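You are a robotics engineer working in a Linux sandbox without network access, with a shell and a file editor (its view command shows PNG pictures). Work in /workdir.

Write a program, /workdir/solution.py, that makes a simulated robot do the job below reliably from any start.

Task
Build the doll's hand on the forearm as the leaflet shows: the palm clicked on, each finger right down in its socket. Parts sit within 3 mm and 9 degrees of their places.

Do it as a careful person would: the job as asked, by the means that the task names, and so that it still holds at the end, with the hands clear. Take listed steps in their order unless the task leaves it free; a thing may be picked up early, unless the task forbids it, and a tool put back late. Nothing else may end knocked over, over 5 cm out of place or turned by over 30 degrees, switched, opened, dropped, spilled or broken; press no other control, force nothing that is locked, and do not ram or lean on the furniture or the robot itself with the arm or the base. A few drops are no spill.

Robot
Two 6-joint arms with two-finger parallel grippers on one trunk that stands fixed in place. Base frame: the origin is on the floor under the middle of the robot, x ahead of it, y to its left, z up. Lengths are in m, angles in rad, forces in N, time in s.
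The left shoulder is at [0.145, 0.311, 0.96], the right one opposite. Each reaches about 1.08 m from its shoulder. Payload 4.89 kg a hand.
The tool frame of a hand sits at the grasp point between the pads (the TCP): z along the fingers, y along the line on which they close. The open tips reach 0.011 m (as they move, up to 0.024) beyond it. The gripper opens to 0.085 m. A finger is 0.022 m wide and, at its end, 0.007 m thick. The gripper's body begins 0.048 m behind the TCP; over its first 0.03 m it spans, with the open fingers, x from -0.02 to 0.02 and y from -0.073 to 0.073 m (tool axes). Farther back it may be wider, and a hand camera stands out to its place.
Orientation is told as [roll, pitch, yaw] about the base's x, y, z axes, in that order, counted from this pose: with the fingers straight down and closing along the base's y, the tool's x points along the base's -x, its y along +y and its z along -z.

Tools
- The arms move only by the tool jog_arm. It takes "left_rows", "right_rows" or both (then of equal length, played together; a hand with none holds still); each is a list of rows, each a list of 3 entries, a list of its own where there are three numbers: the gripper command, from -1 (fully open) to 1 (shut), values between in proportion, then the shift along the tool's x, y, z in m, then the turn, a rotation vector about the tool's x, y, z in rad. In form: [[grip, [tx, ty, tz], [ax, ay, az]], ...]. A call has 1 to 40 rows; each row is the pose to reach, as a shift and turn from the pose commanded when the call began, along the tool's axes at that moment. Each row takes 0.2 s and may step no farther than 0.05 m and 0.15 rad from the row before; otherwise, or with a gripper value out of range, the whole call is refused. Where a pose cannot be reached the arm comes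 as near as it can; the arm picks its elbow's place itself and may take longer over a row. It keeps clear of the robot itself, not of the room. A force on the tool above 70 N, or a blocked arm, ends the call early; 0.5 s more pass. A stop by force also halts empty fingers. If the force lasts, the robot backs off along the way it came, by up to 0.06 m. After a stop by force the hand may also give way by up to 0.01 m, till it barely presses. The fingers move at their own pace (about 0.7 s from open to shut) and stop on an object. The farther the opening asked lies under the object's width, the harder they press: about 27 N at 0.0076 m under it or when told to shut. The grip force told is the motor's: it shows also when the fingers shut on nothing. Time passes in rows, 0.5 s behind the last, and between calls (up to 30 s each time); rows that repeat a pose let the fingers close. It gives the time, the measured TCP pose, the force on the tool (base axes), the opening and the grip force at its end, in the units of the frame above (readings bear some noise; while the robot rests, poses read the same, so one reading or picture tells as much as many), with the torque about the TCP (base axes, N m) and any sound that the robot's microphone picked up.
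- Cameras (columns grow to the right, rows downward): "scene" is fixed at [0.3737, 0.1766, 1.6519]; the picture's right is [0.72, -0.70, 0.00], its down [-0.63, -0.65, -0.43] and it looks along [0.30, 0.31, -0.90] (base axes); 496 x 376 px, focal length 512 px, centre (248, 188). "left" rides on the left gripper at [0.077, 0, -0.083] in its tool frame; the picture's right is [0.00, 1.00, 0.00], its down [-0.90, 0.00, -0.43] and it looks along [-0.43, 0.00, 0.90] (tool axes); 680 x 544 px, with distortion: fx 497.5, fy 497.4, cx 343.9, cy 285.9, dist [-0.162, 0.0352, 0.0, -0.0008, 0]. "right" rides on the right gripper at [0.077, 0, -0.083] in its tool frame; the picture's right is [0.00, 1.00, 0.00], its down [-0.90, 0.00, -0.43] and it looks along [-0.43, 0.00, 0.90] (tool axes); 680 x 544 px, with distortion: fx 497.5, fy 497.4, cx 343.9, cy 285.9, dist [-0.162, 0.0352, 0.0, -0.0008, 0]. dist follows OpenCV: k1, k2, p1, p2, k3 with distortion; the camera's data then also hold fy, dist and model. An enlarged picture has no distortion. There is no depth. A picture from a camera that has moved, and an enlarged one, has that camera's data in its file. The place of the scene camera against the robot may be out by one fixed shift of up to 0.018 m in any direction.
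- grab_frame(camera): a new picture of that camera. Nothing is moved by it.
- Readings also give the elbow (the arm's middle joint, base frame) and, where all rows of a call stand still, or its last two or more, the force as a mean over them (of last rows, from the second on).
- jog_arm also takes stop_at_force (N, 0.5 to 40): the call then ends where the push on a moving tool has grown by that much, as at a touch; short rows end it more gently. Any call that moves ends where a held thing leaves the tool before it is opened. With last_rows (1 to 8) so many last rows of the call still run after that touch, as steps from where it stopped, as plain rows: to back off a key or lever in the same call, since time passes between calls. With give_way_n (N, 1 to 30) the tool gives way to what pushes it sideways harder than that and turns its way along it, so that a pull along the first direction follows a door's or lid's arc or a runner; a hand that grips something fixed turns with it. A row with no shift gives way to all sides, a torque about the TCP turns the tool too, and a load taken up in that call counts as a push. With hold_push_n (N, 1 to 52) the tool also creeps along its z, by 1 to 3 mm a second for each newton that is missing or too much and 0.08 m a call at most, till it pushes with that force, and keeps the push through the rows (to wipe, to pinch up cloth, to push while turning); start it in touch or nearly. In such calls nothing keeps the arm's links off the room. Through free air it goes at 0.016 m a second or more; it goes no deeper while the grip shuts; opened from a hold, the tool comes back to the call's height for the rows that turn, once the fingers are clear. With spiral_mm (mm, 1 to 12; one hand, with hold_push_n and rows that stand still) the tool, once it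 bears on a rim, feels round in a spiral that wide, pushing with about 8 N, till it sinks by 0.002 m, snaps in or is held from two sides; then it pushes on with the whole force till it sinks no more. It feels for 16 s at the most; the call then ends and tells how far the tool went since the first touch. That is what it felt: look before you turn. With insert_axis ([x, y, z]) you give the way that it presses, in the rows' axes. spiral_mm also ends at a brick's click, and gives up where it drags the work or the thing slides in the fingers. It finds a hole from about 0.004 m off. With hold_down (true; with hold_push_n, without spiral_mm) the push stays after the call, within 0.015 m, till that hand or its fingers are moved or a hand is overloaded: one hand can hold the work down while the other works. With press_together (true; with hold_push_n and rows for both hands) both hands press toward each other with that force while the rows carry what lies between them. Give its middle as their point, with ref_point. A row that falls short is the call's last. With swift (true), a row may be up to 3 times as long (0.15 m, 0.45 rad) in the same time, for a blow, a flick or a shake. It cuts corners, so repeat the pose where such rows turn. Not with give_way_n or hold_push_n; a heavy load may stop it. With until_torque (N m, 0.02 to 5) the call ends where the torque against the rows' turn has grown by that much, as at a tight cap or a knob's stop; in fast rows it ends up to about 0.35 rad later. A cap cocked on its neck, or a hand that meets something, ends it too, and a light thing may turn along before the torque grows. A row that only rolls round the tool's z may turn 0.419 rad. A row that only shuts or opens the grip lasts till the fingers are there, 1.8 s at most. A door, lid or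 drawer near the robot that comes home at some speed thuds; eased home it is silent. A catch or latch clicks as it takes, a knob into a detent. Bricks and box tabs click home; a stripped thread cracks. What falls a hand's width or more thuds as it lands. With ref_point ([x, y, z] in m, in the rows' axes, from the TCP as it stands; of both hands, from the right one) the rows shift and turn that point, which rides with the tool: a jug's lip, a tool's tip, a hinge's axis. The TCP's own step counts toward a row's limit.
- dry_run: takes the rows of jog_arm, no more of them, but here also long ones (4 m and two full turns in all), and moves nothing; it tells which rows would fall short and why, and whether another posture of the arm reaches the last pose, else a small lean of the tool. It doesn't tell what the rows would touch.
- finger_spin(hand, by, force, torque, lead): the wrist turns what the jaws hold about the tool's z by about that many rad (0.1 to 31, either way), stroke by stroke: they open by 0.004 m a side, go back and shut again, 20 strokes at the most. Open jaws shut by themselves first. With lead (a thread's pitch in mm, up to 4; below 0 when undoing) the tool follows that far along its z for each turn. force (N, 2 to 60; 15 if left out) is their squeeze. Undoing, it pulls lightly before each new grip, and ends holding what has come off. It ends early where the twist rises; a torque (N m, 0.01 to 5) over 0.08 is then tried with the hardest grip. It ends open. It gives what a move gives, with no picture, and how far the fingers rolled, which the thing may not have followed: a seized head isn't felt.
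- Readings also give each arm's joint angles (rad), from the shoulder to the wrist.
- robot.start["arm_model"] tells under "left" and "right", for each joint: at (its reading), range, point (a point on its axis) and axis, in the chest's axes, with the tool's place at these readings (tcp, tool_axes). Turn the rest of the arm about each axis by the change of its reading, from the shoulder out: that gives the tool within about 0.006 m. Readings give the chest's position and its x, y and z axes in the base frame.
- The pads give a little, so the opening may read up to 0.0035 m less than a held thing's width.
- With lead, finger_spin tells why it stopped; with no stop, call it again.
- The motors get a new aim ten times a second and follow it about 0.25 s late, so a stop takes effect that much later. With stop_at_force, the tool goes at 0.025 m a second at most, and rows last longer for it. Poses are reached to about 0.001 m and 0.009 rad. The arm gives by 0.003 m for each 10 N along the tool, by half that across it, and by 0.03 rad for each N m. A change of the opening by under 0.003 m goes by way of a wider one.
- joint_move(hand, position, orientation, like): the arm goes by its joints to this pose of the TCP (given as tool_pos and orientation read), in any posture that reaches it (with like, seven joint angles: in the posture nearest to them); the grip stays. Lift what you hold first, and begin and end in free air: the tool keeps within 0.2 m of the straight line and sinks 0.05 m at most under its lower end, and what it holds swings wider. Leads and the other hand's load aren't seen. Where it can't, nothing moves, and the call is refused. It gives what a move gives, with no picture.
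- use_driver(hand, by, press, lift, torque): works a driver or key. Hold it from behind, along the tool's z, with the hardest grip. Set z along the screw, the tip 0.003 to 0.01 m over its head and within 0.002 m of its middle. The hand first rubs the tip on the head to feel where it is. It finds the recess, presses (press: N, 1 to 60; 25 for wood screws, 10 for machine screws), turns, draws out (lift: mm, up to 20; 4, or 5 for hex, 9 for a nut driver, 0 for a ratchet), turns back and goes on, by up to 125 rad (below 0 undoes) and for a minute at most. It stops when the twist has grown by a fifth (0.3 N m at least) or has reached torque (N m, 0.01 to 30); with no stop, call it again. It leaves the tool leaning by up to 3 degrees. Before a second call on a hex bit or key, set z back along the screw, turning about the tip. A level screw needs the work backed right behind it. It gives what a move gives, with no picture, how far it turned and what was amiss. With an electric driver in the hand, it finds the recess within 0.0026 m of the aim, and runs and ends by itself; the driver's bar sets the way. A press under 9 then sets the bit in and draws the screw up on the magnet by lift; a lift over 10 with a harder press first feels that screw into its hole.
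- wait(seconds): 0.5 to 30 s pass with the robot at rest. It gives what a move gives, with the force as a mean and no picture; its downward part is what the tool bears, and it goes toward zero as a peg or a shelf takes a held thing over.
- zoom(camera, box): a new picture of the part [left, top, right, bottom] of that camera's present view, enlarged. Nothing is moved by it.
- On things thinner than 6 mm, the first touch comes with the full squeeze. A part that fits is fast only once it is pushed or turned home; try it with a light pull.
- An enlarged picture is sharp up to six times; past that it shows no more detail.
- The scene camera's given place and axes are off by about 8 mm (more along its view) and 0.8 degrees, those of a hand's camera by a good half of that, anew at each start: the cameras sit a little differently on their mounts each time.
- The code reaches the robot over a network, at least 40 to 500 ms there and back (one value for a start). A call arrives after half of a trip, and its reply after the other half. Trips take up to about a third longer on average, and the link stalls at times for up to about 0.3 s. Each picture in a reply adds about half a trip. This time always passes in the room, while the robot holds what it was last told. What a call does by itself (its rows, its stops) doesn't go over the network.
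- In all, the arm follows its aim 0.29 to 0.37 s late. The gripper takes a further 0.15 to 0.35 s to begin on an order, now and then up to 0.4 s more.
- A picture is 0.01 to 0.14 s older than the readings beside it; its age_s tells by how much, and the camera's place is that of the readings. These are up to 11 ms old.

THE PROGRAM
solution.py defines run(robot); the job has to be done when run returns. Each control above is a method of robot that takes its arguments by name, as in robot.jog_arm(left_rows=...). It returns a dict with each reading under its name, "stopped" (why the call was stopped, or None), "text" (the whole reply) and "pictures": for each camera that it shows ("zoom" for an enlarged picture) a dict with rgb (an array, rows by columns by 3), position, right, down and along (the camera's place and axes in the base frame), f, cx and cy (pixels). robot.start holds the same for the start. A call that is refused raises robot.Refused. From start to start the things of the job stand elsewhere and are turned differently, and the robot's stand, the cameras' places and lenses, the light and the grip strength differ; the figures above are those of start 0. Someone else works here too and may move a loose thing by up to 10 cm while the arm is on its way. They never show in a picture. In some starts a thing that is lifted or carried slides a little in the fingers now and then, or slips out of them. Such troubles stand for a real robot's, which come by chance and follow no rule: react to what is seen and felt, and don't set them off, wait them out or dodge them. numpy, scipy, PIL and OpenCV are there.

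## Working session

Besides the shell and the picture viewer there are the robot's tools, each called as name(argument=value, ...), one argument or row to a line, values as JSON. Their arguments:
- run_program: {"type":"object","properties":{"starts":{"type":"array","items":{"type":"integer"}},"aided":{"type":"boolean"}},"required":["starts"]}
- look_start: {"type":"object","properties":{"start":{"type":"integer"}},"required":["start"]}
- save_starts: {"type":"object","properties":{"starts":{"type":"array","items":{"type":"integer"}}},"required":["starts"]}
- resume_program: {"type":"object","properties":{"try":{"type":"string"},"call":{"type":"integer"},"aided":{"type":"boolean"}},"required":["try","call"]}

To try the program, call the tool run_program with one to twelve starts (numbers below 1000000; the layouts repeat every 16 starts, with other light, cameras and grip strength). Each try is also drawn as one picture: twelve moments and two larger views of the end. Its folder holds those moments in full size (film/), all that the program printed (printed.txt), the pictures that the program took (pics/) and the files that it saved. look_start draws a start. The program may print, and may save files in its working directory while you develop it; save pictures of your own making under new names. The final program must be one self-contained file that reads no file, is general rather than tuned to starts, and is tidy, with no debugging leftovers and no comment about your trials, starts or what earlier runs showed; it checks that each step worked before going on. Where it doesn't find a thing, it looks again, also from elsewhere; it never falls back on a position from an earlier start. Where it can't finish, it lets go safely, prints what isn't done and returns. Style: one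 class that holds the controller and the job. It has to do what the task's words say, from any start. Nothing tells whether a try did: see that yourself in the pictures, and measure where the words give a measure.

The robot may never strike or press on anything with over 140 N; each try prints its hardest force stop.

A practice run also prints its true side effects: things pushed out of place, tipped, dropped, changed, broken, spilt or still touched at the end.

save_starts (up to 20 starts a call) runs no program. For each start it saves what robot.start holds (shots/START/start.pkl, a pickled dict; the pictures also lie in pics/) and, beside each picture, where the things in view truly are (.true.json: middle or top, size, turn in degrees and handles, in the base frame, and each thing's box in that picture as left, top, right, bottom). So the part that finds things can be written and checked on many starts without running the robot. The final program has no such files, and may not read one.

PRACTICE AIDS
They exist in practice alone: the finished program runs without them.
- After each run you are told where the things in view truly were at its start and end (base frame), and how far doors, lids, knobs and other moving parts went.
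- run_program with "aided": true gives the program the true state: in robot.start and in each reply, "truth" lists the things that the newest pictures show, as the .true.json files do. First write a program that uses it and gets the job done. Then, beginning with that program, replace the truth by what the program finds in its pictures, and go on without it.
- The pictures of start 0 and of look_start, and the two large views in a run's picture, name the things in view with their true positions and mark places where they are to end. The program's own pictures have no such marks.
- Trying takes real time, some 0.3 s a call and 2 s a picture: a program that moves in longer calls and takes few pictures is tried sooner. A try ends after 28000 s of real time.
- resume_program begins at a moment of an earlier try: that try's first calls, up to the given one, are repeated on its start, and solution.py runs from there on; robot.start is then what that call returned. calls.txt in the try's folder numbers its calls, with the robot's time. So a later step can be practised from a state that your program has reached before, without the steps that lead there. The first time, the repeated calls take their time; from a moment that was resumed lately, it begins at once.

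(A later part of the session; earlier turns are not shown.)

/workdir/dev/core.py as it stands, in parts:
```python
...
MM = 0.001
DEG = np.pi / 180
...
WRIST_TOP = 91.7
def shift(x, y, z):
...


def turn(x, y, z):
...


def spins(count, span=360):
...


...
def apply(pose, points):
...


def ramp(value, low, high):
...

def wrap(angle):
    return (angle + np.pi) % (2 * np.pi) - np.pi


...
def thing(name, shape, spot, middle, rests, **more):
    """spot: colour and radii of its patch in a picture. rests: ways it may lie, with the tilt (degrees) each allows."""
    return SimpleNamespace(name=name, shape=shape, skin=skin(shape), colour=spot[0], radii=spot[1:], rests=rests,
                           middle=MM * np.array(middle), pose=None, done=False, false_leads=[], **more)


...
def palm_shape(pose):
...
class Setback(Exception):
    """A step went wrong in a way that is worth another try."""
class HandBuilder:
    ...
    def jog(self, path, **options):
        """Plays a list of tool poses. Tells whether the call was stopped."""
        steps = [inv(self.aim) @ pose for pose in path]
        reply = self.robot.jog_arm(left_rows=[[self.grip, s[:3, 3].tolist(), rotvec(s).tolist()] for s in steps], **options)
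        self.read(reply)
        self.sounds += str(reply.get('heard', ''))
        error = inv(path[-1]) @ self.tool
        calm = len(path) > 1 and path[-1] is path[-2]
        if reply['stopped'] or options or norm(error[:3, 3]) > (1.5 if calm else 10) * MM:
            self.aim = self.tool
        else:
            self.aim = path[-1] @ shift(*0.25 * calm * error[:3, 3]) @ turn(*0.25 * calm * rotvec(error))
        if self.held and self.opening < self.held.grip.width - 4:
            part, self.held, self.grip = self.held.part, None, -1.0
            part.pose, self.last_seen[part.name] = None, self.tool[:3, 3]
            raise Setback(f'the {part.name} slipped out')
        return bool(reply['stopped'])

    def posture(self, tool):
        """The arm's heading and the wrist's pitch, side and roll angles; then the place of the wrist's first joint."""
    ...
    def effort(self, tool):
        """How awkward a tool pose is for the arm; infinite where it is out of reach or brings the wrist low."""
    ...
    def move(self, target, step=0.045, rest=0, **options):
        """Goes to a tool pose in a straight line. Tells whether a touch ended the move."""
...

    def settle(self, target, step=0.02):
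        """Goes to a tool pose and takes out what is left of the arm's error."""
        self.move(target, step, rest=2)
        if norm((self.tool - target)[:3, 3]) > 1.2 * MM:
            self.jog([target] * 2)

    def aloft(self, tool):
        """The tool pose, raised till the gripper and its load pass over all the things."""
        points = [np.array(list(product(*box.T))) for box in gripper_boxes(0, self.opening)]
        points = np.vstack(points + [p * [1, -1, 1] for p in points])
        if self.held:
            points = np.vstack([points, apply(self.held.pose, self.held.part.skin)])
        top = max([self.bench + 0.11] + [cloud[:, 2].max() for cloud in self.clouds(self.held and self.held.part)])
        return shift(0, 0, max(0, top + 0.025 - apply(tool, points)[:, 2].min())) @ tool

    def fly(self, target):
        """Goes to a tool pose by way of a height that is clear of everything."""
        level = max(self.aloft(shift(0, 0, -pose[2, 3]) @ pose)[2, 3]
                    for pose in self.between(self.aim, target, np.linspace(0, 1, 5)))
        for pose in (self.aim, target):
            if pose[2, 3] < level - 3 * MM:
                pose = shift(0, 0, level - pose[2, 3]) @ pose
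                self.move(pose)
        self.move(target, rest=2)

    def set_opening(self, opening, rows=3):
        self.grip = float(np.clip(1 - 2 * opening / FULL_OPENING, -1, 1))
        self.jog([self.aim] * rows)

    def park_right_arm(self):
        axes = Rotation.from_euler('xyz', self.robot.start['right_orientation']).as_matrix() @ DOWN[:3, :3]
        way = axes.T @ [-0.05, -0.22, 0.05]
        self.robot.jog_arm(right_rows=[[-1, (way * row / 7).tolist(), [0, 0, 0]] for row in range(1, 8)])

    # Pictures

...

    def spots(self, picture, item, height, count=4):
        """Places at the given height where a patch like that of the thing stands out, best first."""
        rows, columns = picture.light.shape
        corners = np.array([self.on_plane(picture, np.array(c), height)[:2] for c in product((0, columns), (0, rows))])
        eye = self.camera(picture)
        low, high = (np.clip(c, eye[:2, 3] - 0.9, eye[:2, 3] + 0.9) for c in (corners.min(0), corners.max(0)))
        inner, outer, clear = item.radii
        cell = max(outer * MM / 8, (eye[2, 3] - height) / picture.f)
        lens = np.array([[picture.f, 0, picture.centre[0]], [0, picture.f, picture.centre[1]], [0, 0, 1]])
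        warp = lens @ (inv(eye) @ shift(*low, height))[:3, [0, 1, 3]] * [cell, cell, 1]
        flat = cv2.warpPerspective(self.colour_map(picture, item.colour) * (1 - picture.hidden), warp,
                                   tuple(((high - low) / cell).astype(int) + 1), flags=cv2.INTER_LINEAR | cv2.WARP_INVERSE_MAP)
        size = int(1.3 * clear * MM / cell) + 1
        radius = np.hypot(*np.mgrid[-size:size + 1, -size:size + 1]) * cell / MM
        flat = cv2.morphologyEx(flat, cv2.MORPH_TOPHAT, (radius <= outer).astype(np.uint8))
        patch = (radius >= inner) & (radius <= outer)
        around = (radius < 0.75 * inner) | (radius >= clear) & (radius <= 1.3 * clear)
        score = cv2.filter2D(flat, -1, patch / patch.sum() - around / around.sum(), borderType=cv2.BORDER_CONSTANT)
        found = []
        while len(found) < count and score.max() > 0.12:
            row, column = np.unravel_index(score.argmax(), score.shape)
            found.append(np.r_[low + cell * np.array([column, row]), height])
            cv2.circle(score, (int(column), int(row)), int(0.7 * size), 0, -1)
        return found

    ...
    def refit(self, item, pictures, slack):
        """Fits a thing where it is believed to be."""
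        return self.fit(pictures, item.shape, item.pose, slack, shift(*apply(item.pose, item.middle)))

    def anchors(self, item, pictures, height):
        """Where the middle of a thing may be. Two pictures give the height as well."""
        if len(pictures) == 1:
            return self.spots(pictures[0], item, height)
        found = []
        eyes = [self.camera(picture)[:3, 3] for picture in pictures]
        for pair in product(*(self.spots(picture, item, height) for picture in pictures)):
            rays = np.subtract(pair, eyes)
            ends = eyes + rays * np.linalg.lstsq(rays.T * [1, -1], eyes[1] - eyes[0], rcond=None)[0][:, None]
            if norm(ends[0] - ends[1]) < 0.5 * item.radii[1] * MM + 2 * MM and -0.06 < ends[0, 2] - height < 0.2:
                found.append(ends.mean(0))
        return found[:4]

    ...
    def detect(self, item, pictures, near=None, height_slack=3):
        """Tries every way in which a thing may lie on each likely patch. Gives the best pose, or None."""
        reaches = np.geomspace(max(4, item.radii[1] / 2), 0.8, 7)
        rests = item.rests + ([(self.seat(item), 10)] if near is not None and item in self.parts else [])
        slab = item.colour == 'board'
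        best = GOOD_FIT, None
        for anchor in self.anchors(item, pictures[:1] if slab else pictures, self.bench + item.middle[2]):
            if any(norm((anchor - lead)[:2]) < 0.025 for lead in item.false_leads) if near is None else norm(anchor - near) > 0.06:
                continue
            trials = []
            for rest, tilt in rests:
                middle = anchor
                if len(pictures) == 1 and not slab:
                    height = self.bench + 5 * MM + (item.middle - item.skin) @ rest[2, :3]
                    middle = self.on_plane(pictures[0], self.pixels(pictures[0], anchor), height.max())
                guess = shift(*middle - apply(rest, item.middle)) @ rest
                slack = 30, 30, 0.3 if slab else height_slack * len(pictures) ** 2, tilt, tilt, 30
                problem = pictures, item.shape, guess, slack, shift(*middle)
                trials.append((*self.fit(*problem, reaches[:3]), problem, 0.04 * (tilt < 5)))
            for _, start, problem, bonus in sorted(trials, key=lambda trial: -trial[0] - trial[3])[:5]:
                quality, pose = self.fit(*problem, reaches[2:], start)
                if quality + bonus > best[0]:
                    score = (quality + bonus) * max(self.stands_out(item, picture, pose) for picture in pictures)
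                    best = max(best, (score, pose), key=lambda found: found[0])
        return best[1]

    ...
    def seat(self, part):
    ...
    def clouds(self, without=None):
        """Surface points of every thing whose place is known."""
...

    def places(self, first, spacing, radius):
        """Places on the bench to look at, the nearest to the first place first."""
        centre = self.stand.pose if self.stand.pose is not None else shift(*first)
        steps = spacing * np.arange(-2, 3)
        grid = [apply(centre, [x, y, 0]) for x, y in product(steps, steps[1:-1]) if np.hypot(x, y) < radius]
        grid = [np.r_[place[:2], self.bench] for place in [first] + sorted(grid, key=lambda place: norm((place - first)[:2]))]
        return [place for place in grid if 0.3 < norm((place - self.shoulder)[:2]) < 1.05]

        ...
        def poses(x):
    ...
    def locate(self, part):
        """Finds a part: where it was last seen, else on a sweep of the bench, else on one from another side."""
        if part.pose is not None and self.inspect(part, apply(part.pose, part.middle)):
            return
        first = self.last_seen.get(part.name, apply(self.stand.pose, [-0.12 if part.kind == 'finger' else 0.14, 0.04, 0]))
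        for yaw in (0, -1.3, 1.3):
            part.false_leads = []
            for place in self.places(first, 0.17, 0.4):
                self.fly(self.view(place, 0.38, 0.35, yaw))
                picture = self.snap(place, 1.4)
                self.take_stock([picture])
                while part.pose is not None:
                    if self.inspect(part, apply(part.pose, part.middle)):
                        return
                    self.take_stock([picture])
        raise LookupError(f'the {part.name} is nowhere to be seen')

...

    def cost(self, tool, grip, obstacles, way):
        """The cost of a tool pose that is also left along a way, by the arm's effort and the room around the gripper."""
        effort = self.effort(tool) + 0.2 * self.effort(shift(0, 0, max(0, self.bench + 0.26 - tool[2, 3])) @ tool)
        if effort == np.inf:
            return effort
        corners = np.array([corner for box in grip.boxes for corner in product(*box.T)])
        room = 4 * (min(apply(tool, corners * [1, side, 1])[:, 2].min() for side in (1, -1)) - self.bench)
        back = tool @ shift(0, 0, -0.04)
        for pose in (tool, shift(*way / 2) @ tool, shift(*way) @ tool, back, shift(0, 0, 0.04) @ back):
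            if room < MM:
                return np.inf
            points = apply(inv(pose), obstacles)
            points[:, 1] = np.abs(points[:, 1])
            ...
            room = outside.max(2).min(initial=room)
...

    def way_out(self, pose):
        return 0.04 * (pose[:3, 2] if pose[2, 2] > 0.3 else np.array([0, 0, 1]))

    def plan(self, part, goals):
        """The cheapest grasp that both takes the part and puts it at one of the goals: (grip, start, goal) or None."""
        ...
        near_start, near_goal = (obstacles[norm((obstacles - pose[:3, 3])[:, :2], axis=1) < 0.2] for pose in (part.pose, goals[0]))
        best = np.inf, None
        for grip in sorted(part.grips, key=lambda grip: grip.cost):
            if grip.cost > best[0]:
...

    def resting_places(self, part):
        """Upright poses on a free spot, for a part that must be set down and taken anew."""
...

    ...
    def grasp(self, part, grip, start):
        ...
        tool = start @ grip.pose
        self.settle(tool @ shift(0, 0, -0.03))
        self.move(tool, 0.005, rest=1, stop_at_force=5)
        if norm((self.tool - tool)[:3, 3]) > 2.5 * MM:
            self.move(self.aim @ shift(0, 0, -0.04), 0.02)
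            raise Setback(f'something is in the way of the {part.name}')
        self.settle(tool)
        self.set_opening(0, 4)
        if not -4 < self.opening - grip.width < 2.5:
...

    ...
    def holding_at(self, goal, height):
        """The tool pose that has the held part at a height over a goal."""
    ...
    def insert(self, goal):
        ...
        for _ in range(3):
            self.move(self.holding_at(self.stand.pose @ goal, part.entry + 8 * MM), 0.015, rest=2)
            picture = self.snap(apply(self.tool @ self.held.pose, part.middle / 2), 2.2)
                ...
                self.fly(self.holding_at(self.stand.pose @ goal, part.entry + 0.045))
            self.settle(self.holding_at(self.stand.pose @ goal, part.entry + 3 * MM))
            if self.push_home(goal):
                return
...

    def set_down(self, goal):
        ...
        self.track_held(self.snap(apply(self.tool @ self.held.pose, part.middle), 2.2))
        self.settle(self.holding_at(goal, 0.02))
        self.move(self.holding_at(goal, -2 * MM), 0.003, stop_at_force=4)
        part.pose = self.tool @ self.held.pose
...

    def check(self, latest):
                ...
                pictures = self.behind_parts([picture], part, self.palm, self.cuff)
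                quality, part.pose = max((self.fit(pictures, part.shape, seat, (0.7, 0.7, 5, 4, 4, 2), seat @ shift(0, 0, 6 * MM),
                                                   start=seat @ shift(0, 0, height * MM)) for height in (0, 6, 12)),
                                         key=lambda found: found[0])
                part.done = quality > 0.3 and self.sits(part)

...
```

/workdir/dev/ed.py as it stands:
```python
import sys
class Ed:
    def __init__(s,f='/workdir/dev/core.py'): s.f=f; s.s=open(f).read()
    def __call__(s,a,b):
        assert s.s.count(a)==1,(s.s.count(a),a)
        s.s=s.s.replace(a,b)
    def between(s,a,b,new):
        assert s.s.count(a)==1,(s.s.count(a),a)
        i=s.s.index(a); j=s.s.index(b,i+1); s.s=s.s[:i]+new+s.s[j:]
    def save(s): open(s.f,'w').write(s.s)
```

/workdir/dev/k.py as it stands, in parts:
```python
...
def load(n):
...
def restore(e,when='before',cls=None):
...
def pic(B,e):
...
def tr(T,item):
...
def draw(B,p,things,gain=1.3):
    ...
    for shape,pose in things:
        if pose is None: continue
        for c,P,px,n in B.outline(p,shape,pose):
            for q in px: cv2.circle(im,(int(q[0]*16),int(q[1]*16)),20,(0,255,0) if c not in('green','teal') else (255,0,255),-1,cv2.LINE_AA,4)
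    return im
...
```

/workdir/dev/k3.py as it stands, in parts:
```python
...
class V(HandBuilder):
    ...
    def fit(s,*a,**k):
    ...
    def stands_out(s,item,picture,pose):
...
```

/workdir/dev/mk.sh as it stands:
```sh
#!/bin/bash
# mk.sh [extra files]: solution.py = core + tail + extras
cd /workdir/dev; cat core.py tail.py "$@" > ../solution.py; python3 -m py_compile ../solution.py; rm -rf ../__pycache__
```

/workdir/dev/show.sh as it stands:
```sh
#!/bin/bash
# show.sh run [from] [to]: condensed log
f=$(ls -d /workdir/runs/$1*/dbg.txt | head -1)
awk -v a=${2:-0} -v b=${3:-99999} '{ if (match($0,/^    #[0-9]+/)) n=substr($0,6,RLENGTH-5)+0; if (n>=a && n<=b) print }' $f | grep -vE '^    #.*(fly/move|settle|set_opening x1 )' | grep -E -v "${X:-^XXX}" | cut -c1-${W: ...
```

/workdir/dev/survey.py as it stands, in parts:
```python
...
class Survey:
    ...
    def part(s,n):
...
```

View /workdir/v/a.png

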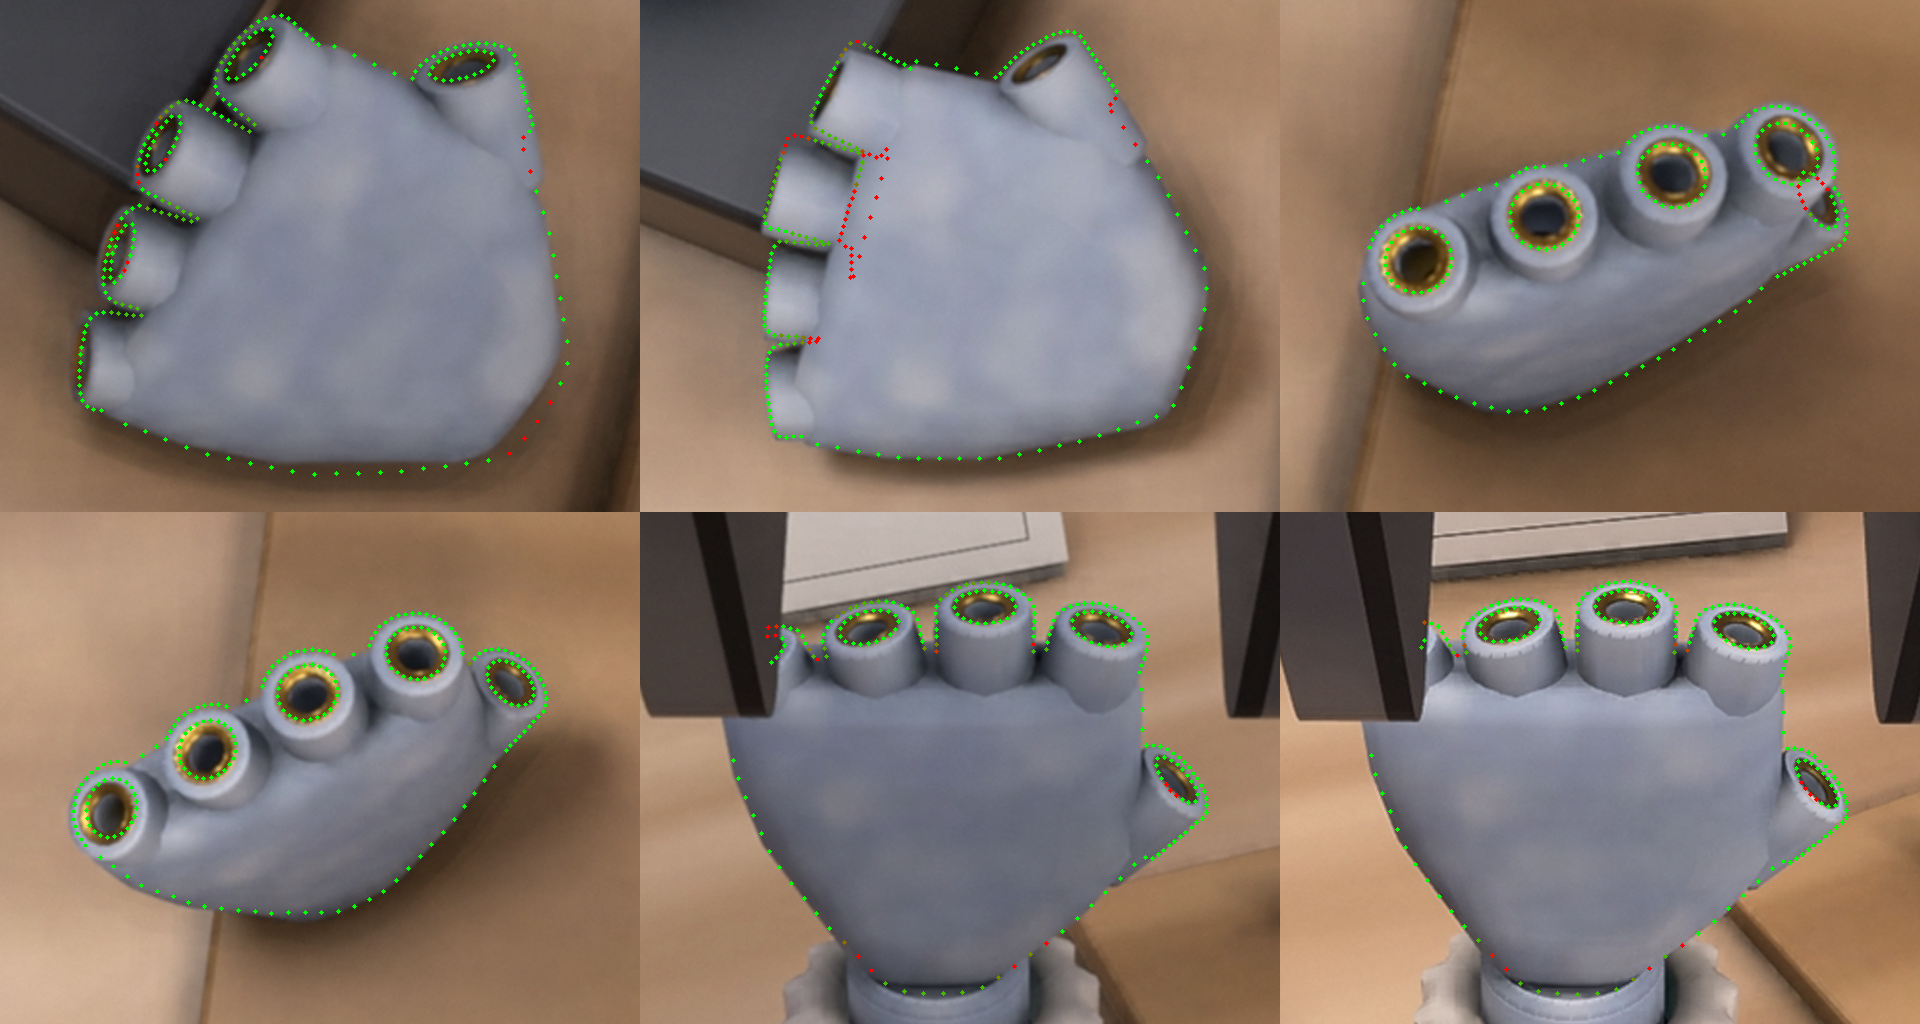

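```bash
cd /workdir/dev; cat > e1.py <<'EOF'
from ed import Ed
e=Ed()
e("""middle=MM * np.array(middle), pose=None""","""middle=MM * np.array(middle), coarseness=np.clip(spot[2] / 12, 0.8, 2),
                           pose=None""")
e("reaches = np.geomspace(max(4, item.radii[1] / 2), 0.8, 7)","reaches = np.geomspace(max(4, item.radii[1] / 2), item.coarseness, 7)")
e("""        return self.fit(pictures, item.shape, item.pose, slack, shift(*apply(item.pose, item.middle)))""",
"""        return self.fit(pictures, item.shape, item.pose, slack, shift(*apply(item.pose, item.middle)),
                        np.geomspace(4, item.coarseness, 5))""")
e("def spots(self, picture, item, height, count=4)","def spots(self, picture, item, height, count=6)")
e("        return found[:4]","        return found")
e("""                self.move(pose)
        self.move(target, rest=2)
""","""                self.move(pose)
        if target[2, 3] < level - 3 * MM:
            self.creep(target)
        else:
            self.move(target, rest=2)

    def creep(self, target, step=0.01):
        \"\"\"Goes to a tool pose among the things, where nothing should be touched.\"\"\"
        start = self.aim
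        if self.move(target, step, rest=2, stop_at_force=6):
            self.move(start, 0.02)
            raise Setback('something is in the way')
""")
e("""        if reply['stopped'] or options or norm""","""        if reply['stopped'] or 'hold_push_n' in options or norm""")
e.between("    def settle(","    def aloft(","")
e("""        self.settle(tool @ shift(0, 0, -0.03))
        self.move(tool, 0.005, rest=1, stop_at_force=5)
        if norm((self.tool - tool)[:3, 3]) > 2.5 * MM:
            self.move(self.aim @ shift(0, 0, -0.04), 0.02)
            raise Setback(f'something is in the way of the {part.name}')
        self.settle(tool)
""","""        self.creep(tool @ shift(0, 0, -0.03))
        self.creep(tool)
""")
e("            self.move(self.holding_at(self.stand.pose @ goal, part.entry + 8 * MM), 0.015, rest=2)","            self.creep(self.holding_at(self.stand.pose @ goal, part.entry + 7 * MM))")
e("            self.settle(self.holding_at(self.stand.pose @ goal, part.entry + 3 * MM))\n","                continue\n            self.creep(self.holding_at(self.stand.pose @ goal, part.entry + 3 * MM))\n")
e("        self.settle(self.holding_at(goal, 0.02))\n","        self.creep(self.holding_at(goal, 0.015))\n")
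e.between("    def cost(","    def way_out(",'''    def crowding(self, tool, grip, obstacles, way):
        """The cost of little room around the gripper, on its way to a tool pose and when it leaves along a way."""
        corners = np.array([corner for box in grip.boxes for corner in product(*box.T)])
        room = 4 * (min(apply(tool, corners * [1, side, 1])[:, 2].min() for side in (1, -1)) - self.bench)
        back = tool @ shift(0, 0, -0.04)
        for pose in (tool, shift(*way / 2) @ tool, shift(*way) @ tool, back, shift(0, 0, 0.04) @ back):
            if room < MM:
                return np.inf
            points = apply(inv(pose), obstacles)
            points[:, 1] = np.abs(points[:, 1])
            outside = np.maximum(grip.boxes[:, :1] - points, (points - grip.boxes[:, 1:]) * [1, 1, 4])
            room = outside.max(2).min(initial=room)
        return 8 * ramp(room, 6 * MM, 0) ** 2 if room >= MM else np.inf

    def cheapest(self, poses, extras, grip, obstacles, limit):
        """Of several poses of a part, the one that is easiest to reach with a grip: (cost, pose), or (limit, None)."""
        tools = [pose @ grip.pose for pose in poses]
        costs = [self.effort(tool) + 0.2 * self.effort(shift(0, 0, max(0, self.bench + 0.26 - tool[2, 3])) @ tool) + extra(tool)
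                 for tool, extra in product(tools, [extras])]
        best = limit, None
        for i in np.argsort(costs):
            if costs[i] < best[0]:
                best = min(best, (costs[i] + self.crowding(tools[i], grip, obstacles, self.way_out(poses[i])), poses[i]), key=first)
        return best

'''.replace("for tool, extra in product(tools, [extras])","for tool in tools").replace("extras","extra"))
e.between("        best = np.inf, None\n        for grip in sorted(part.grips","    def resting_places",'''
        def tried(tool):
            return sum(6 * ramp(norm(tool - failed), 0.8, 0) for failed in self.failed_grasps)

        def askew(tool):
            return 0 if part is self.cuff else 1.5 * (1 - tool[:2, 0] @ self.stand.pose[:2, 0])

        least, best = np.inf, None
        for grip in sorted(part.grips, key=lambda grip: grip.cost):
            if grip.cost < least:
                take, start = self.cheapest(starts, tried, grip, near_start, least - grip.cost)
                put, goal = self.cheapest(goals, askew, grip, near_goal, least - grip.cost - take) if start is not None else (0, None)
                if goal is not None:
                    least, best = grip.cost + take + put, (grip, start, goal)
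        return best

''')
e("def wrap(angle):","def first(pair):\n    return pair[0]\n\n\ndef wrap(angle):")
e.s=e.s.replace("key=lambda found: found[0]","key=first")
e("def places(self, first, spacing, radius):","def places(self, likely, spacing, radius):")
e("the nearest to the first place first","the nearest to the likely place first")
e("else shift(*first)","else shift(*likely)")
e("for place in [first] + sorted(grid, key=lambda place: norm((place - first)[:2]))]","for place in [likely] + sorted(grid, key=lambda place: norm((place - likely)[:2]))]")
e("        first = self.last_seen.get","        likely = self.last_seen.get")
e("self.places(first, 0.17, 0.4)","self.places(likely, 0.17, 0.4)")
e.between("                quality, part.pose = max((self.fit(pictures, part.shape, seat","                part.done = ",'''                problem = pictures, [p for p in part.shape if p.kind != 'hole'], seat, (0.7, 0.7, 5, 4, 4, 2), seat @ shift(0, 0, 6 * MM)
                quality, part.pose = max((self.fit(*problem, np.geomspace(4, part.coarseness, 5), seat @ shift(0, 0, height * MM))
                                          for height in (0, 6, 12)), key=first)
''')
e.save()
EOF
python3 e1.py; python3 k3.py palm 014_start0:21,22; cat > k5.py <<'EOF'
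from k import *
e=load('014_start1')[30]; B=restore(e,'after'); p=B.fingers[1]; t0=time.time(); g,s,go=B.plan(p,[B.seat(p)@x for x in p.turns]); print(time.time()-t0,g.cost,B.posture(s@g.pose)[0]/DEG,B.posture(go@g.pose)[0]/DEG)
e=load('014_start0')[22]; L=load('014_start0'); B=restore(e,'after'); p=B.palm; p.pose=B.detect(p,[pic(B,L[i]) for i in(21,22)],near=np.array(tr(e['T'],p)['centre']))
for goals in ([B.seat(p)],B.resting_places(p)):
    t0=time.time(); r=B.plan(p,goals); print(time.time()-t0,len(goals))
    if r: g,s,go=r; print(g.cost,g.width,g.pose,B.posture(s@g.pose)[0]/DEG,B.posture(go@g.pose)[0]/DEG)
EOF
python3 k5.py; ./mk.sh
```

```text
014_start0:21,22
   anchors [[1.0, 1.0, -3.0], [-15.0, 11.0, 55.0], [32.0, 21.0, 4.0], [-8.0, 29.0, 91.0], [-5.0, 27.0, 70.0], [65.0, 17.0, -4.0], [-1.0, 28.0, 97.0], [15.0, 49.0, 21.0]]
      q 0.50 so 1.00 [-1.1 -1.3  5.1] tilt 108/68 yaw -23/-26
      q 0.50 so 1.00 [-1.1 -1.3  5.1] tilt 108/68 yaw -23/-26
      q 0.53 so 1.00 [ 2.3 -0.  -4.3] tilt 90/68 yaw -15/-26
      q 0.53 so 1.00 [ 2.3 -0.  -4.3] tilt 90/68 yaw -15/-26
  => [ 2.3 -0.  -4.3] tilt 90/68 yaw -15/-26 4.7s
0.6939141750335693 3.75 [16.97 15.79 -0.96  3.77] [ -9.81 -10.78  24.91  65.69]
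0.36847686767578125 1
0.36786890029907227 24
```

```bash
cd /workdir/dev; cat > e1.py <<'EOF'
from ed import Ed
e=Ed()
e.between("    across = [turn(0, 0, np.pi / 2)","                 seat=shift(0, 0, WRIST_TOP * MM))\n\n\nclass",'''    ways = grips(31, 16, (8, 5), spins(2))
    for x, z, slant, width, cost in ((0, 41, 0, 47, 4), (4.5, 22, 0, 54, 5), (3, 24, 90, 48, 6), (-2, 24, 45, 50, 7)):
        across = [shift(x * MM, 0, 0) @ turn(0, slant * DEG, 0) @ turn(0, 0, angle * DEG) for angle in (90, -90)]
        ways += grips(z, width, (6, 4), across, cost, asides=[0])
    return thing('palm', palm_shape(np.eye(4)), ('plain', 0, 25, 33), (3, 0, 27), rests, turns=spins(1), kind='palm',
                 grips=ways, push=18, entry=15 * MM,
''')
e("facings=(np.eye(4),), cost=0):","facings=(np.eye(4),), cost=0, asides=(0, -6, 6)):")
e("range(-90, 91, 15), (0, -6, 6), depths","range(-90, 91, 15), asides, depths")
e.between("            for _, start, problem, bonus in sorted(trials","    # What is where",'''            for _, start, problem, bonus in sorted(trials, key=lambda trial: -trial[0] - trial[3])[:5]:
                quality, pose = self.fit(*problem, reaches[2:], start)
                if not bonus and quality > 0.7 * best[0]:
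                    tips = [problem[4] @ spin @ turn(0.3, 0, 0) @ inv(problem[4] @ spin) @ pose for spin in spins(4)]
                    quality, pose = max([(quality, pose)] + [self.fit(*problem, reaches[3:], tip) for tip in tips], key=first)
                if quality + bonus > best[0]:
                    score = (quality + bonus) * max(self.stands_out(item, picture, pose) for picture in pictures)
                    best = max(best, (score, pose), key=first)
        return best[1]

''')
e.between("    def resting_places(","    # Handling a part",'''    def resting_places(self, part, rolls):
        """Poses on free spots, rolled from upright by one of the angles, for a part that must be set down and taken anew."""
        spots = [np.r_[apply(part.pose, part.middle)[:2], self.bench]]
        if self.board.pose is not None:
            spots += [apply(self.board.pose, [0, y * MM, 8 * MM]) for y in (-45, -15, 15)]
        obstacles = np.vstack(self.clouds(part))
        free = [spot for spot in spots if norm((obstacles[obstacles[:, 2] > spot[2] + 3 * MM] - spot)[:, :2], axis=1).min() > 0.04]
        rests = [spin @ turn(roll * DEG, 0, 0) for roll in rolls for spin in spins(12)]
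        return [shift(*spot - np.r_[apply(rest, part.middle)[:2], apply(rest, part.skin)[:, 2].min()]) @ rest
                for spot in free for rest in rests]

''')
e.between("        rests = [] if plan or part.kind == 'finger'","        if not plan:\n",'''        direct = plan is not None
        for rolls in ([0], [90, -90])[part.kind == 'finger':]:
            plan = plan or self.plan(part, self.resting_places(part, rolls))
''')
e("if not rests and height <","if direct and height <")
e("""            if rests:
                return self.set_down(goal)""","""            if not direct:
                return self.set_down(goal)""")
e("""        near_start, near_goal = (obstacles[norm((obstacles - pose[:3, 3])[:, :2], axis=1) < 0.2] for pose in (part.pose, goals[0]))
""","")
e("self.cheapest(starts, tried, grip, near_start,","self.cheapest(starts, tried, grip, obstacles,")
e("self.cheapest(goals, askew, grip, near_goal,","self.cheapest(goals, askew, grip, obstacles,")
e("""        back = tool @ shift(0, 0, -0.04)
        for pose""","""        back = tool @ shift(0, 0, -0.04)
        obstacles = obstacles[norm(obstacles - back[:3, 3], axis=1) < 0.2]
        for pose""")
e.save()
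EOF
python3 e1.py; python3 k3.py palm 014_start0:21,22; sed -i 's/for goals in .*/for goals in ([B.seat(p)],B.resting_places(p,[0]),B.resting_places(p,[90,-90])):/' k5.py; python3 k5.py; ./mk.sh
```

```text
014_start0:21,22
   anchors [[1.0, 1.0, -3.0], [-15.0, 11.0, 55.0], [32.0, 21.0, 4.0], [-8.0, 29.0, 91.0], [-5.0, 27.0, 70.0], [65.0, 17.0, -4.0], [-1.0, 28.0, 97.0], [15.0, 49.0, 21.0]]
      q 0.58 so 1.00 [-0.6 -0.9  0.2] tilt 74/68 yaw -24/-26
      q 0.58 so 1.00 [-0.6 -0.9  0.2] tilt 74/68 yaw -24/-26
      q 0.68 so 1.00 [ 0.4 -0.4 -0.4] tilt 70/68 yaw -24/-26
      q 0.68 so 1.00 [ 0.4 -0.4 -0.4] tilt 70/68 yaw -24/-26
  => [ 0.4 -0.4 -0.4] tilt 70/68 yaw -24/-26 4.7s
0.6294846534729004 3.75 [16.97 15.79 -0.96  3.77] [ -9.81 -10.78  24.91  65.69]
0.7665054798126221 1
0.8129894733428955 36
1.528296709060669 72
14.199489742783179 50 [[-0.68 -0.71 -0.18  0.  ]
 [-0.26  0.    0.97 -0.02]
 [-0.68  0.71 -0.18  0.03]
 [ 0.    0.    0.    1.  ]] [  4.7  -26.79   0.76  22.6 ] [  2.75   4.67 -14.27  71.66]
```

run_program(
  starts=[0,1,2,11,23,27],
  aided=true,
)

```text
start 0: the program ran to its end; ended at 537 s after 232 calls; force stops 0; side effects: none; picture: runs/017_start0/film.png
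truly, at the start (base frame, m): forearm stand middle [0.681, 0.385, 0.783], turned -113.0 degrees; lace cuff middle [0.563, 0.218, 0.74], turned -9.0 degrees; purple-tipped finger middle [0.638, 0.519, 0.761], turned -98.0 degrees; pink-tipped finger middle [0.632, 0.471, 0.758], turned -98.0 degrees; red-tipped thumb middle [0.68, 0.489, 0.757], turned -98.0 degrees; yellow-tipped finger middle [0.728, 0.506, 0.764], turned -98.0 degrees; green-tipped finger middle [0.721, 0.458, 0.762], turned -98.0 degrees; gold ring middle [0.79, 0.181, 0.734], turned 141.0 degrees; doll palm middle [0.6, 0.283, 0.762], turned -69.0 degrees; finger rack middle [0.68, 0.489, 0.74], turned -98.0 degrees; small parts board middle [0.643, 0.252, 0.74], turned -99.0 degrees
truly, at the end (base frame, m): forearm stand middle [0.681, 0.385, 0.783], turned -113.0 degrees; lace cuff middle [0.681, 0.384, 0.809], turned -48.0 degrees; purple-tipped finger middle [0.673, 0.365, 0.878], turned -59.0 degrees; pink-tipped finger middle [0.69, 0.406, 0.871], turned -36.0 degrees; red-tipped thumb middle [0.668, 0.354, 0.852], turned -37.0 degrees; yellow-tipped finger middle [0.678, 0.378, 0.885], turned -64.0 degrees; green-tipped finger middle [0.684, 0.392, 0.88], turned -59.0 degrees; gold ring middle [0.678, 0.378, 0.874], turned -136.0 degrees; doll palm middle [0.68, 0.381, 0.846], turned -112.0 degrees; finger rack middle [0.68, 0.488, 0.74], turned -99.0 degrees; small parts board middle [0.643, 0.252, 0.74], turned -99.0 degrees; hand leaflet middle [0.974, 0.375, 0.863], turned -102.0 degrees
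#203 setback: there is no room to take the ring
The hand is built.
calls 232 pictures 62 t 537 cpu 25

start 1: the program ran to its end; ended at 576 s after 225 calls; force stops 0; side effects: none; picture: runs/017_start1/film.png
truly, at the start (base frame, m): forearm stand middle [0.621, 0.335, 0.783], turned -123.0 degrees; lace cuff middle [0.611, 0.238, 0.743], turned -104.0 degrees; purple-tipped finger middle [0.605, 0.487, 0.761], turned -99.0 degrees; pink-tipped finger middle [0.598, 0.439, 0.758], turned -99.0 degrees; red-tipped thumb middle [0.646, 0.456, 0.757], turned -99.0 degrees; yellow-tipped finger middle [0.694, 0.473, 0.764], turned -99.0 degrees; green-tipped finger middle [0.687, 0.425, 0.762], turned -99.0 degrees; gold ring middle [0.538, 0.167, 0.734], turned -43.0 degrees; doll palm middle [0.664, 0.17, 0.754], turned 159.0 degrees; finger rack middle [0.646, 0.456, 0.74], turned -99.0 degrees; small parts board middle [0.614, 0.237, 0.74], turned -104.0 degrees
truly, at the end (base frame, m): forearm stand middle [0.621, 0.336, 0.783], turned -123.0 degrees; lace cuff middle [0.62, 0.335, 0.809], turned -96.0 degrees; purple-tipped finger middle [0.609, 0.318, 0.878], turned -72.0 degrees; pink-tipped finger middle [0.633, 0.355, 0.872], turned -63.0 degrees; red-tipped thumb middle [0.603, 0.307, 0.852], turned -53.0 degrees; yellow-tipped finger middle [0.617, 0.33, 0.885], turned -58.0 degrees; green-tipped finger middle [0.625, 0.343, 0.88], turned -70.0 degrees; gold ring middle [0.617, 0.33, 0.873], turned 46.0 degrees; doll palm middle [0.619, 0.332, 0.846], turned -123.0 degrees; finger rack middle [0.646, 0.456, 0.74], turned -99.0 degrees; small parts board middle [0.614, 0.237, 0.74], turned -104.0 degrees; hand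 leaflet middle [0.95, 0.364, 0.863], turned -105.0 degrees
The hand is built.
calls 225 pictures 59 t 576 cpu 20

start 2: the program ran to its end; ended at 569 s after 225 calls; force stops 0; side effects: none; picture: runs/017_start2/film.png
truly, at the start (base frame, m): forearm stand middle [0.662, 0.373, 0.783], turned -99.0 degrees; lace cuff middle [0.637, 0.256, 0.743], turned -104.0 degrees; purple-tipped finger middle [0.646, 0.525, 0.761], turned -103.0 degrees; pink-tipped finger middle [0.636, 0.478, 0.758], turned -103.0 degrees; red-tipped thumb middle [0.685, 0.491, 0.757], turned -103.0 degrees; yellow-tipped finger middle [0.734, 0.505, 0.764], turned -103.0 degrees; green-tipped finger middle [0.723, 0.458, 0.762], turned -103.0 degrees; gold ring middle [0.56, 0.255, 0.742], turned 32.0 degrees; doll palm middle [0.7, 0.207, 0.762], turned -165.0 degrees; small parts board middle [0.641, 0.255, 0.74], turned -104.0 degrees
truly, at the end (base frame, m): forearm stand middle [0.662, 0.373, 0.783], turned -99.0 degrees; lace cuff middle [0.663, 0.373, 0.809], turned -71.0 degrees; purple-tipped finger middle [0.659, 0.351, 0.878], turned -53.0 degrees; pink-tipped finger middle [0.666, 0.396, 0.872], turned -47.0 degrees; red-tipped thumb middle [0.657, 0.34, 0.852], turned -20.0 degrees; yellow-tipped finger middle [0.661, 0.367, 0.885], turned -49.0 degrees; green-tipped finger middle [0.663, 0.381, 0.88], turned -47.0 degrees; gold ring middle [0.661, 0.367, 0.873], turned 116.0 degrees; doll palm middle [0.662, 0.369, 0.846], turned -98.0 degrees; small parts board middle [0.641, 0.255, 0.74], turned -104.0 degrees; finger rack middle [0.686, 0.49, 0.74], turned -102.0 degrees
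The hand is built.
calls 225 pictures 59 t 569 cpu 24

start 11: the program ran to its end; ended at 701 s after 260 calls; force stops 0; side effects: none; picture: runs/017_start11/film.png
truly, at the start (base frame, m): forearm stand middle [0.825, 0.206, 0.783], turned -162.0 degrees; lace cuff middle [0.717, 0.071, 0.74], turned -175.0 degrees; purple-tipped finger middle [0.934, 0.316, 0.761], turned -146.0 degrees; pink-tipped finger middle [0.894, 0.289, 0.758], turned -146.0 degrees; red-tipped thumb middle [0.939, 0.265, 0.757], turned -146.0 degrees; yellow-tipped finger middle [0.984, 0.242, 0.764], turned -146.0 degrees; gold ring middle [0.66, 0.122, 0.734], turned -22.0 degrees; doll palm middle [0.787, -0.021, 0.754], turned 49.0 degrees; small parts board middle [0.753, 0.112, 0.74], turned -133.0 degrees; finger rack middle [0.939, 0.265, 0.74], turned -146.0 degrees
truly, at the end (base frame, m): forearm stand middle [0.825, 0.206, 0.783], turned -162.0 degrees; lace cuff middle [0.825, 0.206, 0.809], turned 135.0 degrees; purple-tipped finger middle [0.934, 0.316, 0.761], turned -146.0 degrees; pink-tipped finger middle [0.894, 0.289, 0.758], turned -146.0 degrees; red-tipped thumb middle [0.939, 0.265, 0.757], turned -146.0 degrees; yellow-tipped finger middle [0.984, 0.242, 0.764], turned -146.0 degrees; green-tipped finger middle [0.945, 0.215, 0.762], turned -146.0 degrees; doll palm middle [0.821, 0.205, 0.846], turned -162.0 degrees; small parts board middle [0.753, 0.112, 0.74], turned -133.0 degrees; finger rack middle [0.939, 0.265, 0.74], turned -146.0 degrees; hand leaflet middle [1.087, -0.022, 0.863], turned -151.0 degrees
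#67 setback: the arm was held up
#247 setback: the place to look at is out of reach
#249 setback: the place to look at is out of reach
#251 setback: the place to look at is out of reach
#253 setback: the place to look at is out of reach
#255 setback: the place to look at is out of reach
#257 setback: the place to look at is out of reach
Stopped: the palm could not be put in place. Not done: palm, pink finger, red finger, green finger, yellow finger, purple finger, ring
calls 260 pictures 117 t 701 cpu 267

start 23: the program ran to its end; ended at 491 s after 229 calls; force stops 0; side effects: none; picture: runs/017_start23/film.png
truly, at the start (base frame, m): forearm stand middle [0.598, 0.381, 0.783], turned -98.0 degrees; lace cuff middle [0.757, 0.202, 0.735], turned 60.0 degrees; purple-tipped finger middle [0.608, 0.561, 0.761], turned -97.0 degrees; pink-tipped finger middle [0.603, 0.513, 0.758], turned -97.0 degrees; red-tipped thumb middle [0.65, 0.531, 0.757], turned -97.0 degrees; yellow-tipped finger middle [0.698, 0.55, 0.764], turned -97.0 degrees; green-tipped finger middle [0.692, 0.502, 0.762], turned -97.0 degrees; gold ring middle [0.527, 0.329, 0.738], turned 14.0 degrees; doll palm middle [0.663, 0.275, 0.762], turned -99.0 degrees; small parts board middle [0.608, 0.288, 0.74], turned -99.0 degrees; finger rack middle [0.65, 0.531, 0.74], turned -97.0 degrees
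truly, at the end (base frame, m): forearm stand middle [0.598, 0.381, 0.783], turned -98.0 degrees; lace cuff middle [0.598, 0.382, 0.809], turned 66.0 degrees; purple-tipped finger middle [0.596, 0.36, 0.878], turned -57.0 degrees; pink-tipped finger middle [0.601, 0.404, 0.871], turned -48.0 degrees; red-tipped thumb middle [0.594, 0.348, 0.852], turned -40.0 degrees; yellow-tipped finger middle [0.597, 0.375, 0.885], turned -67.0 degrees; green-tipped finger middle [0.599, 0.39, 0.88], turned -43.0 degrees; gold ring middle [0.598, 0.375, 0.873], turned 115.0 degrees; doll palm middle [0.598, 0.377, 0.846], turned -98.0 degrees; small parts board middle [0.608, 0.288, 0.74], turned -99.0 degrees; finger rack middle [0.651, 0.53, 0.74], turned -97.0 degrees
The hand is built.
calls 229 pictures 61 t 491 cpu 22

start 27: the program ran to its end; ended at 339 s after 138 calls; force stops 0; side effects: none; picture: runs/017_start27/film.png
truly, at the start (base frame, m): forearm stand middle [0.825, 0.206, 0.783], turned -162.0 degrees; lace cuff middle [0.717, 0.071, 0.74], turned -175.0 degrees; purple-tipped finger middle [0.934, 0.316, 0.761], turned -146.0 degrees; pink-tipped finger middle [0.894, 0.289, 0.758], turned -146.0 degrees; red-tipped thumb middle [0.939, 0.265, 0.757], turned -146.0 degrees; yellow-tipped finger middle [0.984, 0.242, 0.764], turned -146.0 degrees; green-tipped finger middle [0.945, 0.215, 0.762], turned -146.0 degrees; gold ring middle [0.66, 0.122, 0.734], turned -22.0 degrees; doll palm middle [0.787, -0.021, 0.754], turned 49.0 degrees; small parts board middle [0.753, 0.112, 0.74], turned -133.0 degrees
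truly, at the end (base frame, m): forearm stand middle [0.825, 0.206, 0.783], turned -162.0 degrees; lace cuff middle [0.825, 0.206, 0.809], turned 135.0 degrees; purple-tipped finger middle [0.934, 0.316, 0.761], turned -146.0 degrees; pink-tipped finger middle [0.894, 0.289, 0.758], turned -146.0 degrees; red-tipped thumb middle [0.939, 0.265, 0.757], turned -146.0 degrees; yellow-tipped finger middle [0.984, 0.242, 0.764], turned -146.0 degrees; green-tipped finger middle [0.945, 0.215, 0.762], turned -146.0 degrees; gold ring middle [0.66, 0.122, 0.734], turned -22.0 degrees; doll palm middle [0.821, 0.205, 0.846], turned -162.0 degrees; small parts board middle [0.753, 0.112, 0.74], turned -133.0 degrees; finger rack middle [0.939, 0.265, 0.74], turned -146.0 degrees; top supply chest drawer middle [0.371, -0.617, 0.732], slid to 0.0 (shut 0.0, open 0.313); hand leaflet middle [1.087, -0.022, 0.863], turned -151.0 degrees
truly, parts that move: top supply chest drawer slides from 0 (shut) to 313 (open) mm: 0 at the start, 0 to 0 on the way, 0 at the end
#67 setback: the arm was held up
#125 setback: the place to look at is out of reach
#127 setback: the place to look at is out of reach
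#129 setback: the place to look at is out of reach
#131 setback: the place to look at is out of reach
#133 setback: the place to look at is out of reach
#135 setback: the place to look at is out of reach
Stopped: the palm could not be put in place. Not done: palm, pink finger, red finger, green finger, yellow finger, purple finger, ring
calls 138 pictures 56 t 339 cpu 96
```

```bash
cd /workdir; X='^        (board|rack|.* finger|ring):' dev/show.sh 017_start11 60 90; grep -E '#6[5-8] ' runs/017_start11/dbg.txt | cut -c1-220;  ls runs/017_start1/film
```

```text
    #60 t=138 PIC[19] insert/look_over_stand
  track_held [0.1s] q [0.72, 0.72, 0.72] in hand [-0.5 -0.3 49.7] moved [-0.7 -0.2  2.9] [0.2 0.3 0. ] vs truth [ 0.1 -0.4 -2. ] tilt 1 yaw -161 (true 1 -161 age 0)
  track_stand [0.0s] True q 0.91 [-0.2  0.2  1. ] tilt 0 yaw -162 (true 0 -162 age 0)
    #62 t=142 insert/creep/move x7 at [823.4 205.3 893.9] rpy [ 0. -0. 18.] err [ 1.  -0.6  0. ] [-1. -0. -1.] F [-0.1, 0.2, 0.3] op 0.0162 {'stop_at_force': 6}  
    #63 t=142 PIC[20] insert
  track_held [0.1s] q [0.61, 0.29, 0.3] in hand [-0.5 -0.  48.1] moved [-0.6 -0.1  1.2] [-0.   0.1  0.1] vs truth [ 0.5 -0.6 -0.2] tilt 0 yaw -162 (true 0 -162 age 0)
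  track_stand [0.0s] True q 0.78 [-0.5  0.3  1. ] tilt 0 yaw -162 (true 0 -162 age 0)
    #64 t=144 insert/creep/move x3 at [824.  205.6 888.3] rpy [ 0. -0. 18.] err [ 0.1 -0.5 -0. ] [-5. -4. -1.] F [0.0, 0.3, -0.9] op 0.0162 {'stop_at_force': 6}  
    #65 t=150 insert/push_home x28 at [823.9 206.2 869.8] rpy [ 0. -0. 18.] err [ 0.   0.2 18.5] [-1.  0. -1.] F [0.0, -0.5, 18.2] op 0.0162 {'hold_push_n': 18, 'give_way_n': 1}  snap
       TEXT t: 150.2 |  [0.103, 0.831, 0.0, 1.091, 1.923, 1.573, 0.414]
  push_home [0.0s] True at [-0.  -0.2 -0.5] snap
    #66 t=152 let_go/set_opening x3 at [823.9 206.2 869.8] rpy [ 0. -0. 18.] err [ 0. -0.  0.] [ 0. -0.  0.] F [0.2, -0.5, -0.6] op 0.0259   
    #67 t=154 let_go/move x6 at [822.4 205.8 909.7] rpy [ 0.  0. 18.] err [ 1.5  0.2 10.1] [-5. 10.  0.] F [-0.3, -0.3, 0.6] op 0.0259   
       TEXT t: 154.3 |  [0.105, 0.799, 0.0, 1.037, 1.827, 1.574, 0.415]
  SETBACK the arm was held up
    #69 t=156 PIC[21] recover/follow_stand
  track_stand [0.1s] True q 0.28 [-0.1 -0.2  1. ] tilt 0 yaw -163 (true 0 -162 age 0)
  follow_stand [0.2s] [-0.1 -0.2  1. ] tilt 0 yaw -163 (true 0 -162 age 0)
===== palm
    #71 t=159 PIC[22] locate/inspect/look_twice
    #73 t=161 PIC[23] locate/inspect/look_twice
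  take_stock [0.3s] 
  inspect [0.4s] palm None
    #75 t=164 PIC[24] locate
  take_stock [4.6s] 
    #77 t=170 PIC[25] locate
  take_stock [4.0s] 
        palm: [  54.5 -255.7 -100.3] tilt 106 yaw -104 (true 0 -162 age 0)
    #79 t=176 PIC[26] locate/inspect/look_twice
    #81 t=178 PIC[27] locate/inspect/look_twice
  take_stock [0.2s] 
  inspect [1.4s] palm None
  take_stock [3.3s] 
    #83 t=185 PIC[28] locate
  take_stock [3.8s] 
        palm: [ 112.8 -213.1 -100.1] tilt 115 yaw -28 (true 0 -162 age 0)
    #85 t=191 PIC[29] locate/inspect/look_twice
    #87 t=193 PIC[30] locate/inspect/look_twice
  take_stock [1.2s] 
  inspect [1.3s] palm None
  take_stock [3.2s] 
    #89 t=201 PIC[31] locate
  take_stock [4.3s] 
        palm: [-114.7 -251.2  -99.9] tilt 110 yaw -11 (true 0 -162 age 0)
    #65 t=150 build/insert/push_home x28 at [823.9 206.2 869.8] rpy [ 0. -0. 18.] err [ 0.   0.2 18.5] [-1.  0. -1.] F [0.0, -0.5, 18.2] op 0.0162 {'hold_push_n': 18, 'give_way_n': 1}  snap
    #66 t=152 build/let_go/set_opening x3 at [823.9 206.2 869.8] rpy [ 0. -0. 18.] err [ 0. -0.  0.] [ 0. -0.  0.] F [0.2, -0.5, -0.6] op 0.0259   
    #67 t=154 build/let_go/move x6 at [822.4 205.8 909.7] rpy [ 0.  0. 18.] err [ 1.5  0.2 10.1] [-5. 10.  0.] F [-0.3, -0.3, 0.6] op 0.0259   
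    #68 t=156 follow_stand/fly/move x7 at [ 787.9  215.  1023.4] rpy [ 0. -1. -6.] err [-1.8  0.9 -1.3] [-0. -4.  1.] F [-0.5, -0.3, -0.4] op 0.0259   
00_0s.png
01_24s.png
02_52s.png
03_80s.png
04_111s.png
05_145s.png
06_199s.png
07_254s.png
08_317s.png
09_396s.png
10_491s.png
11_576s.png
```

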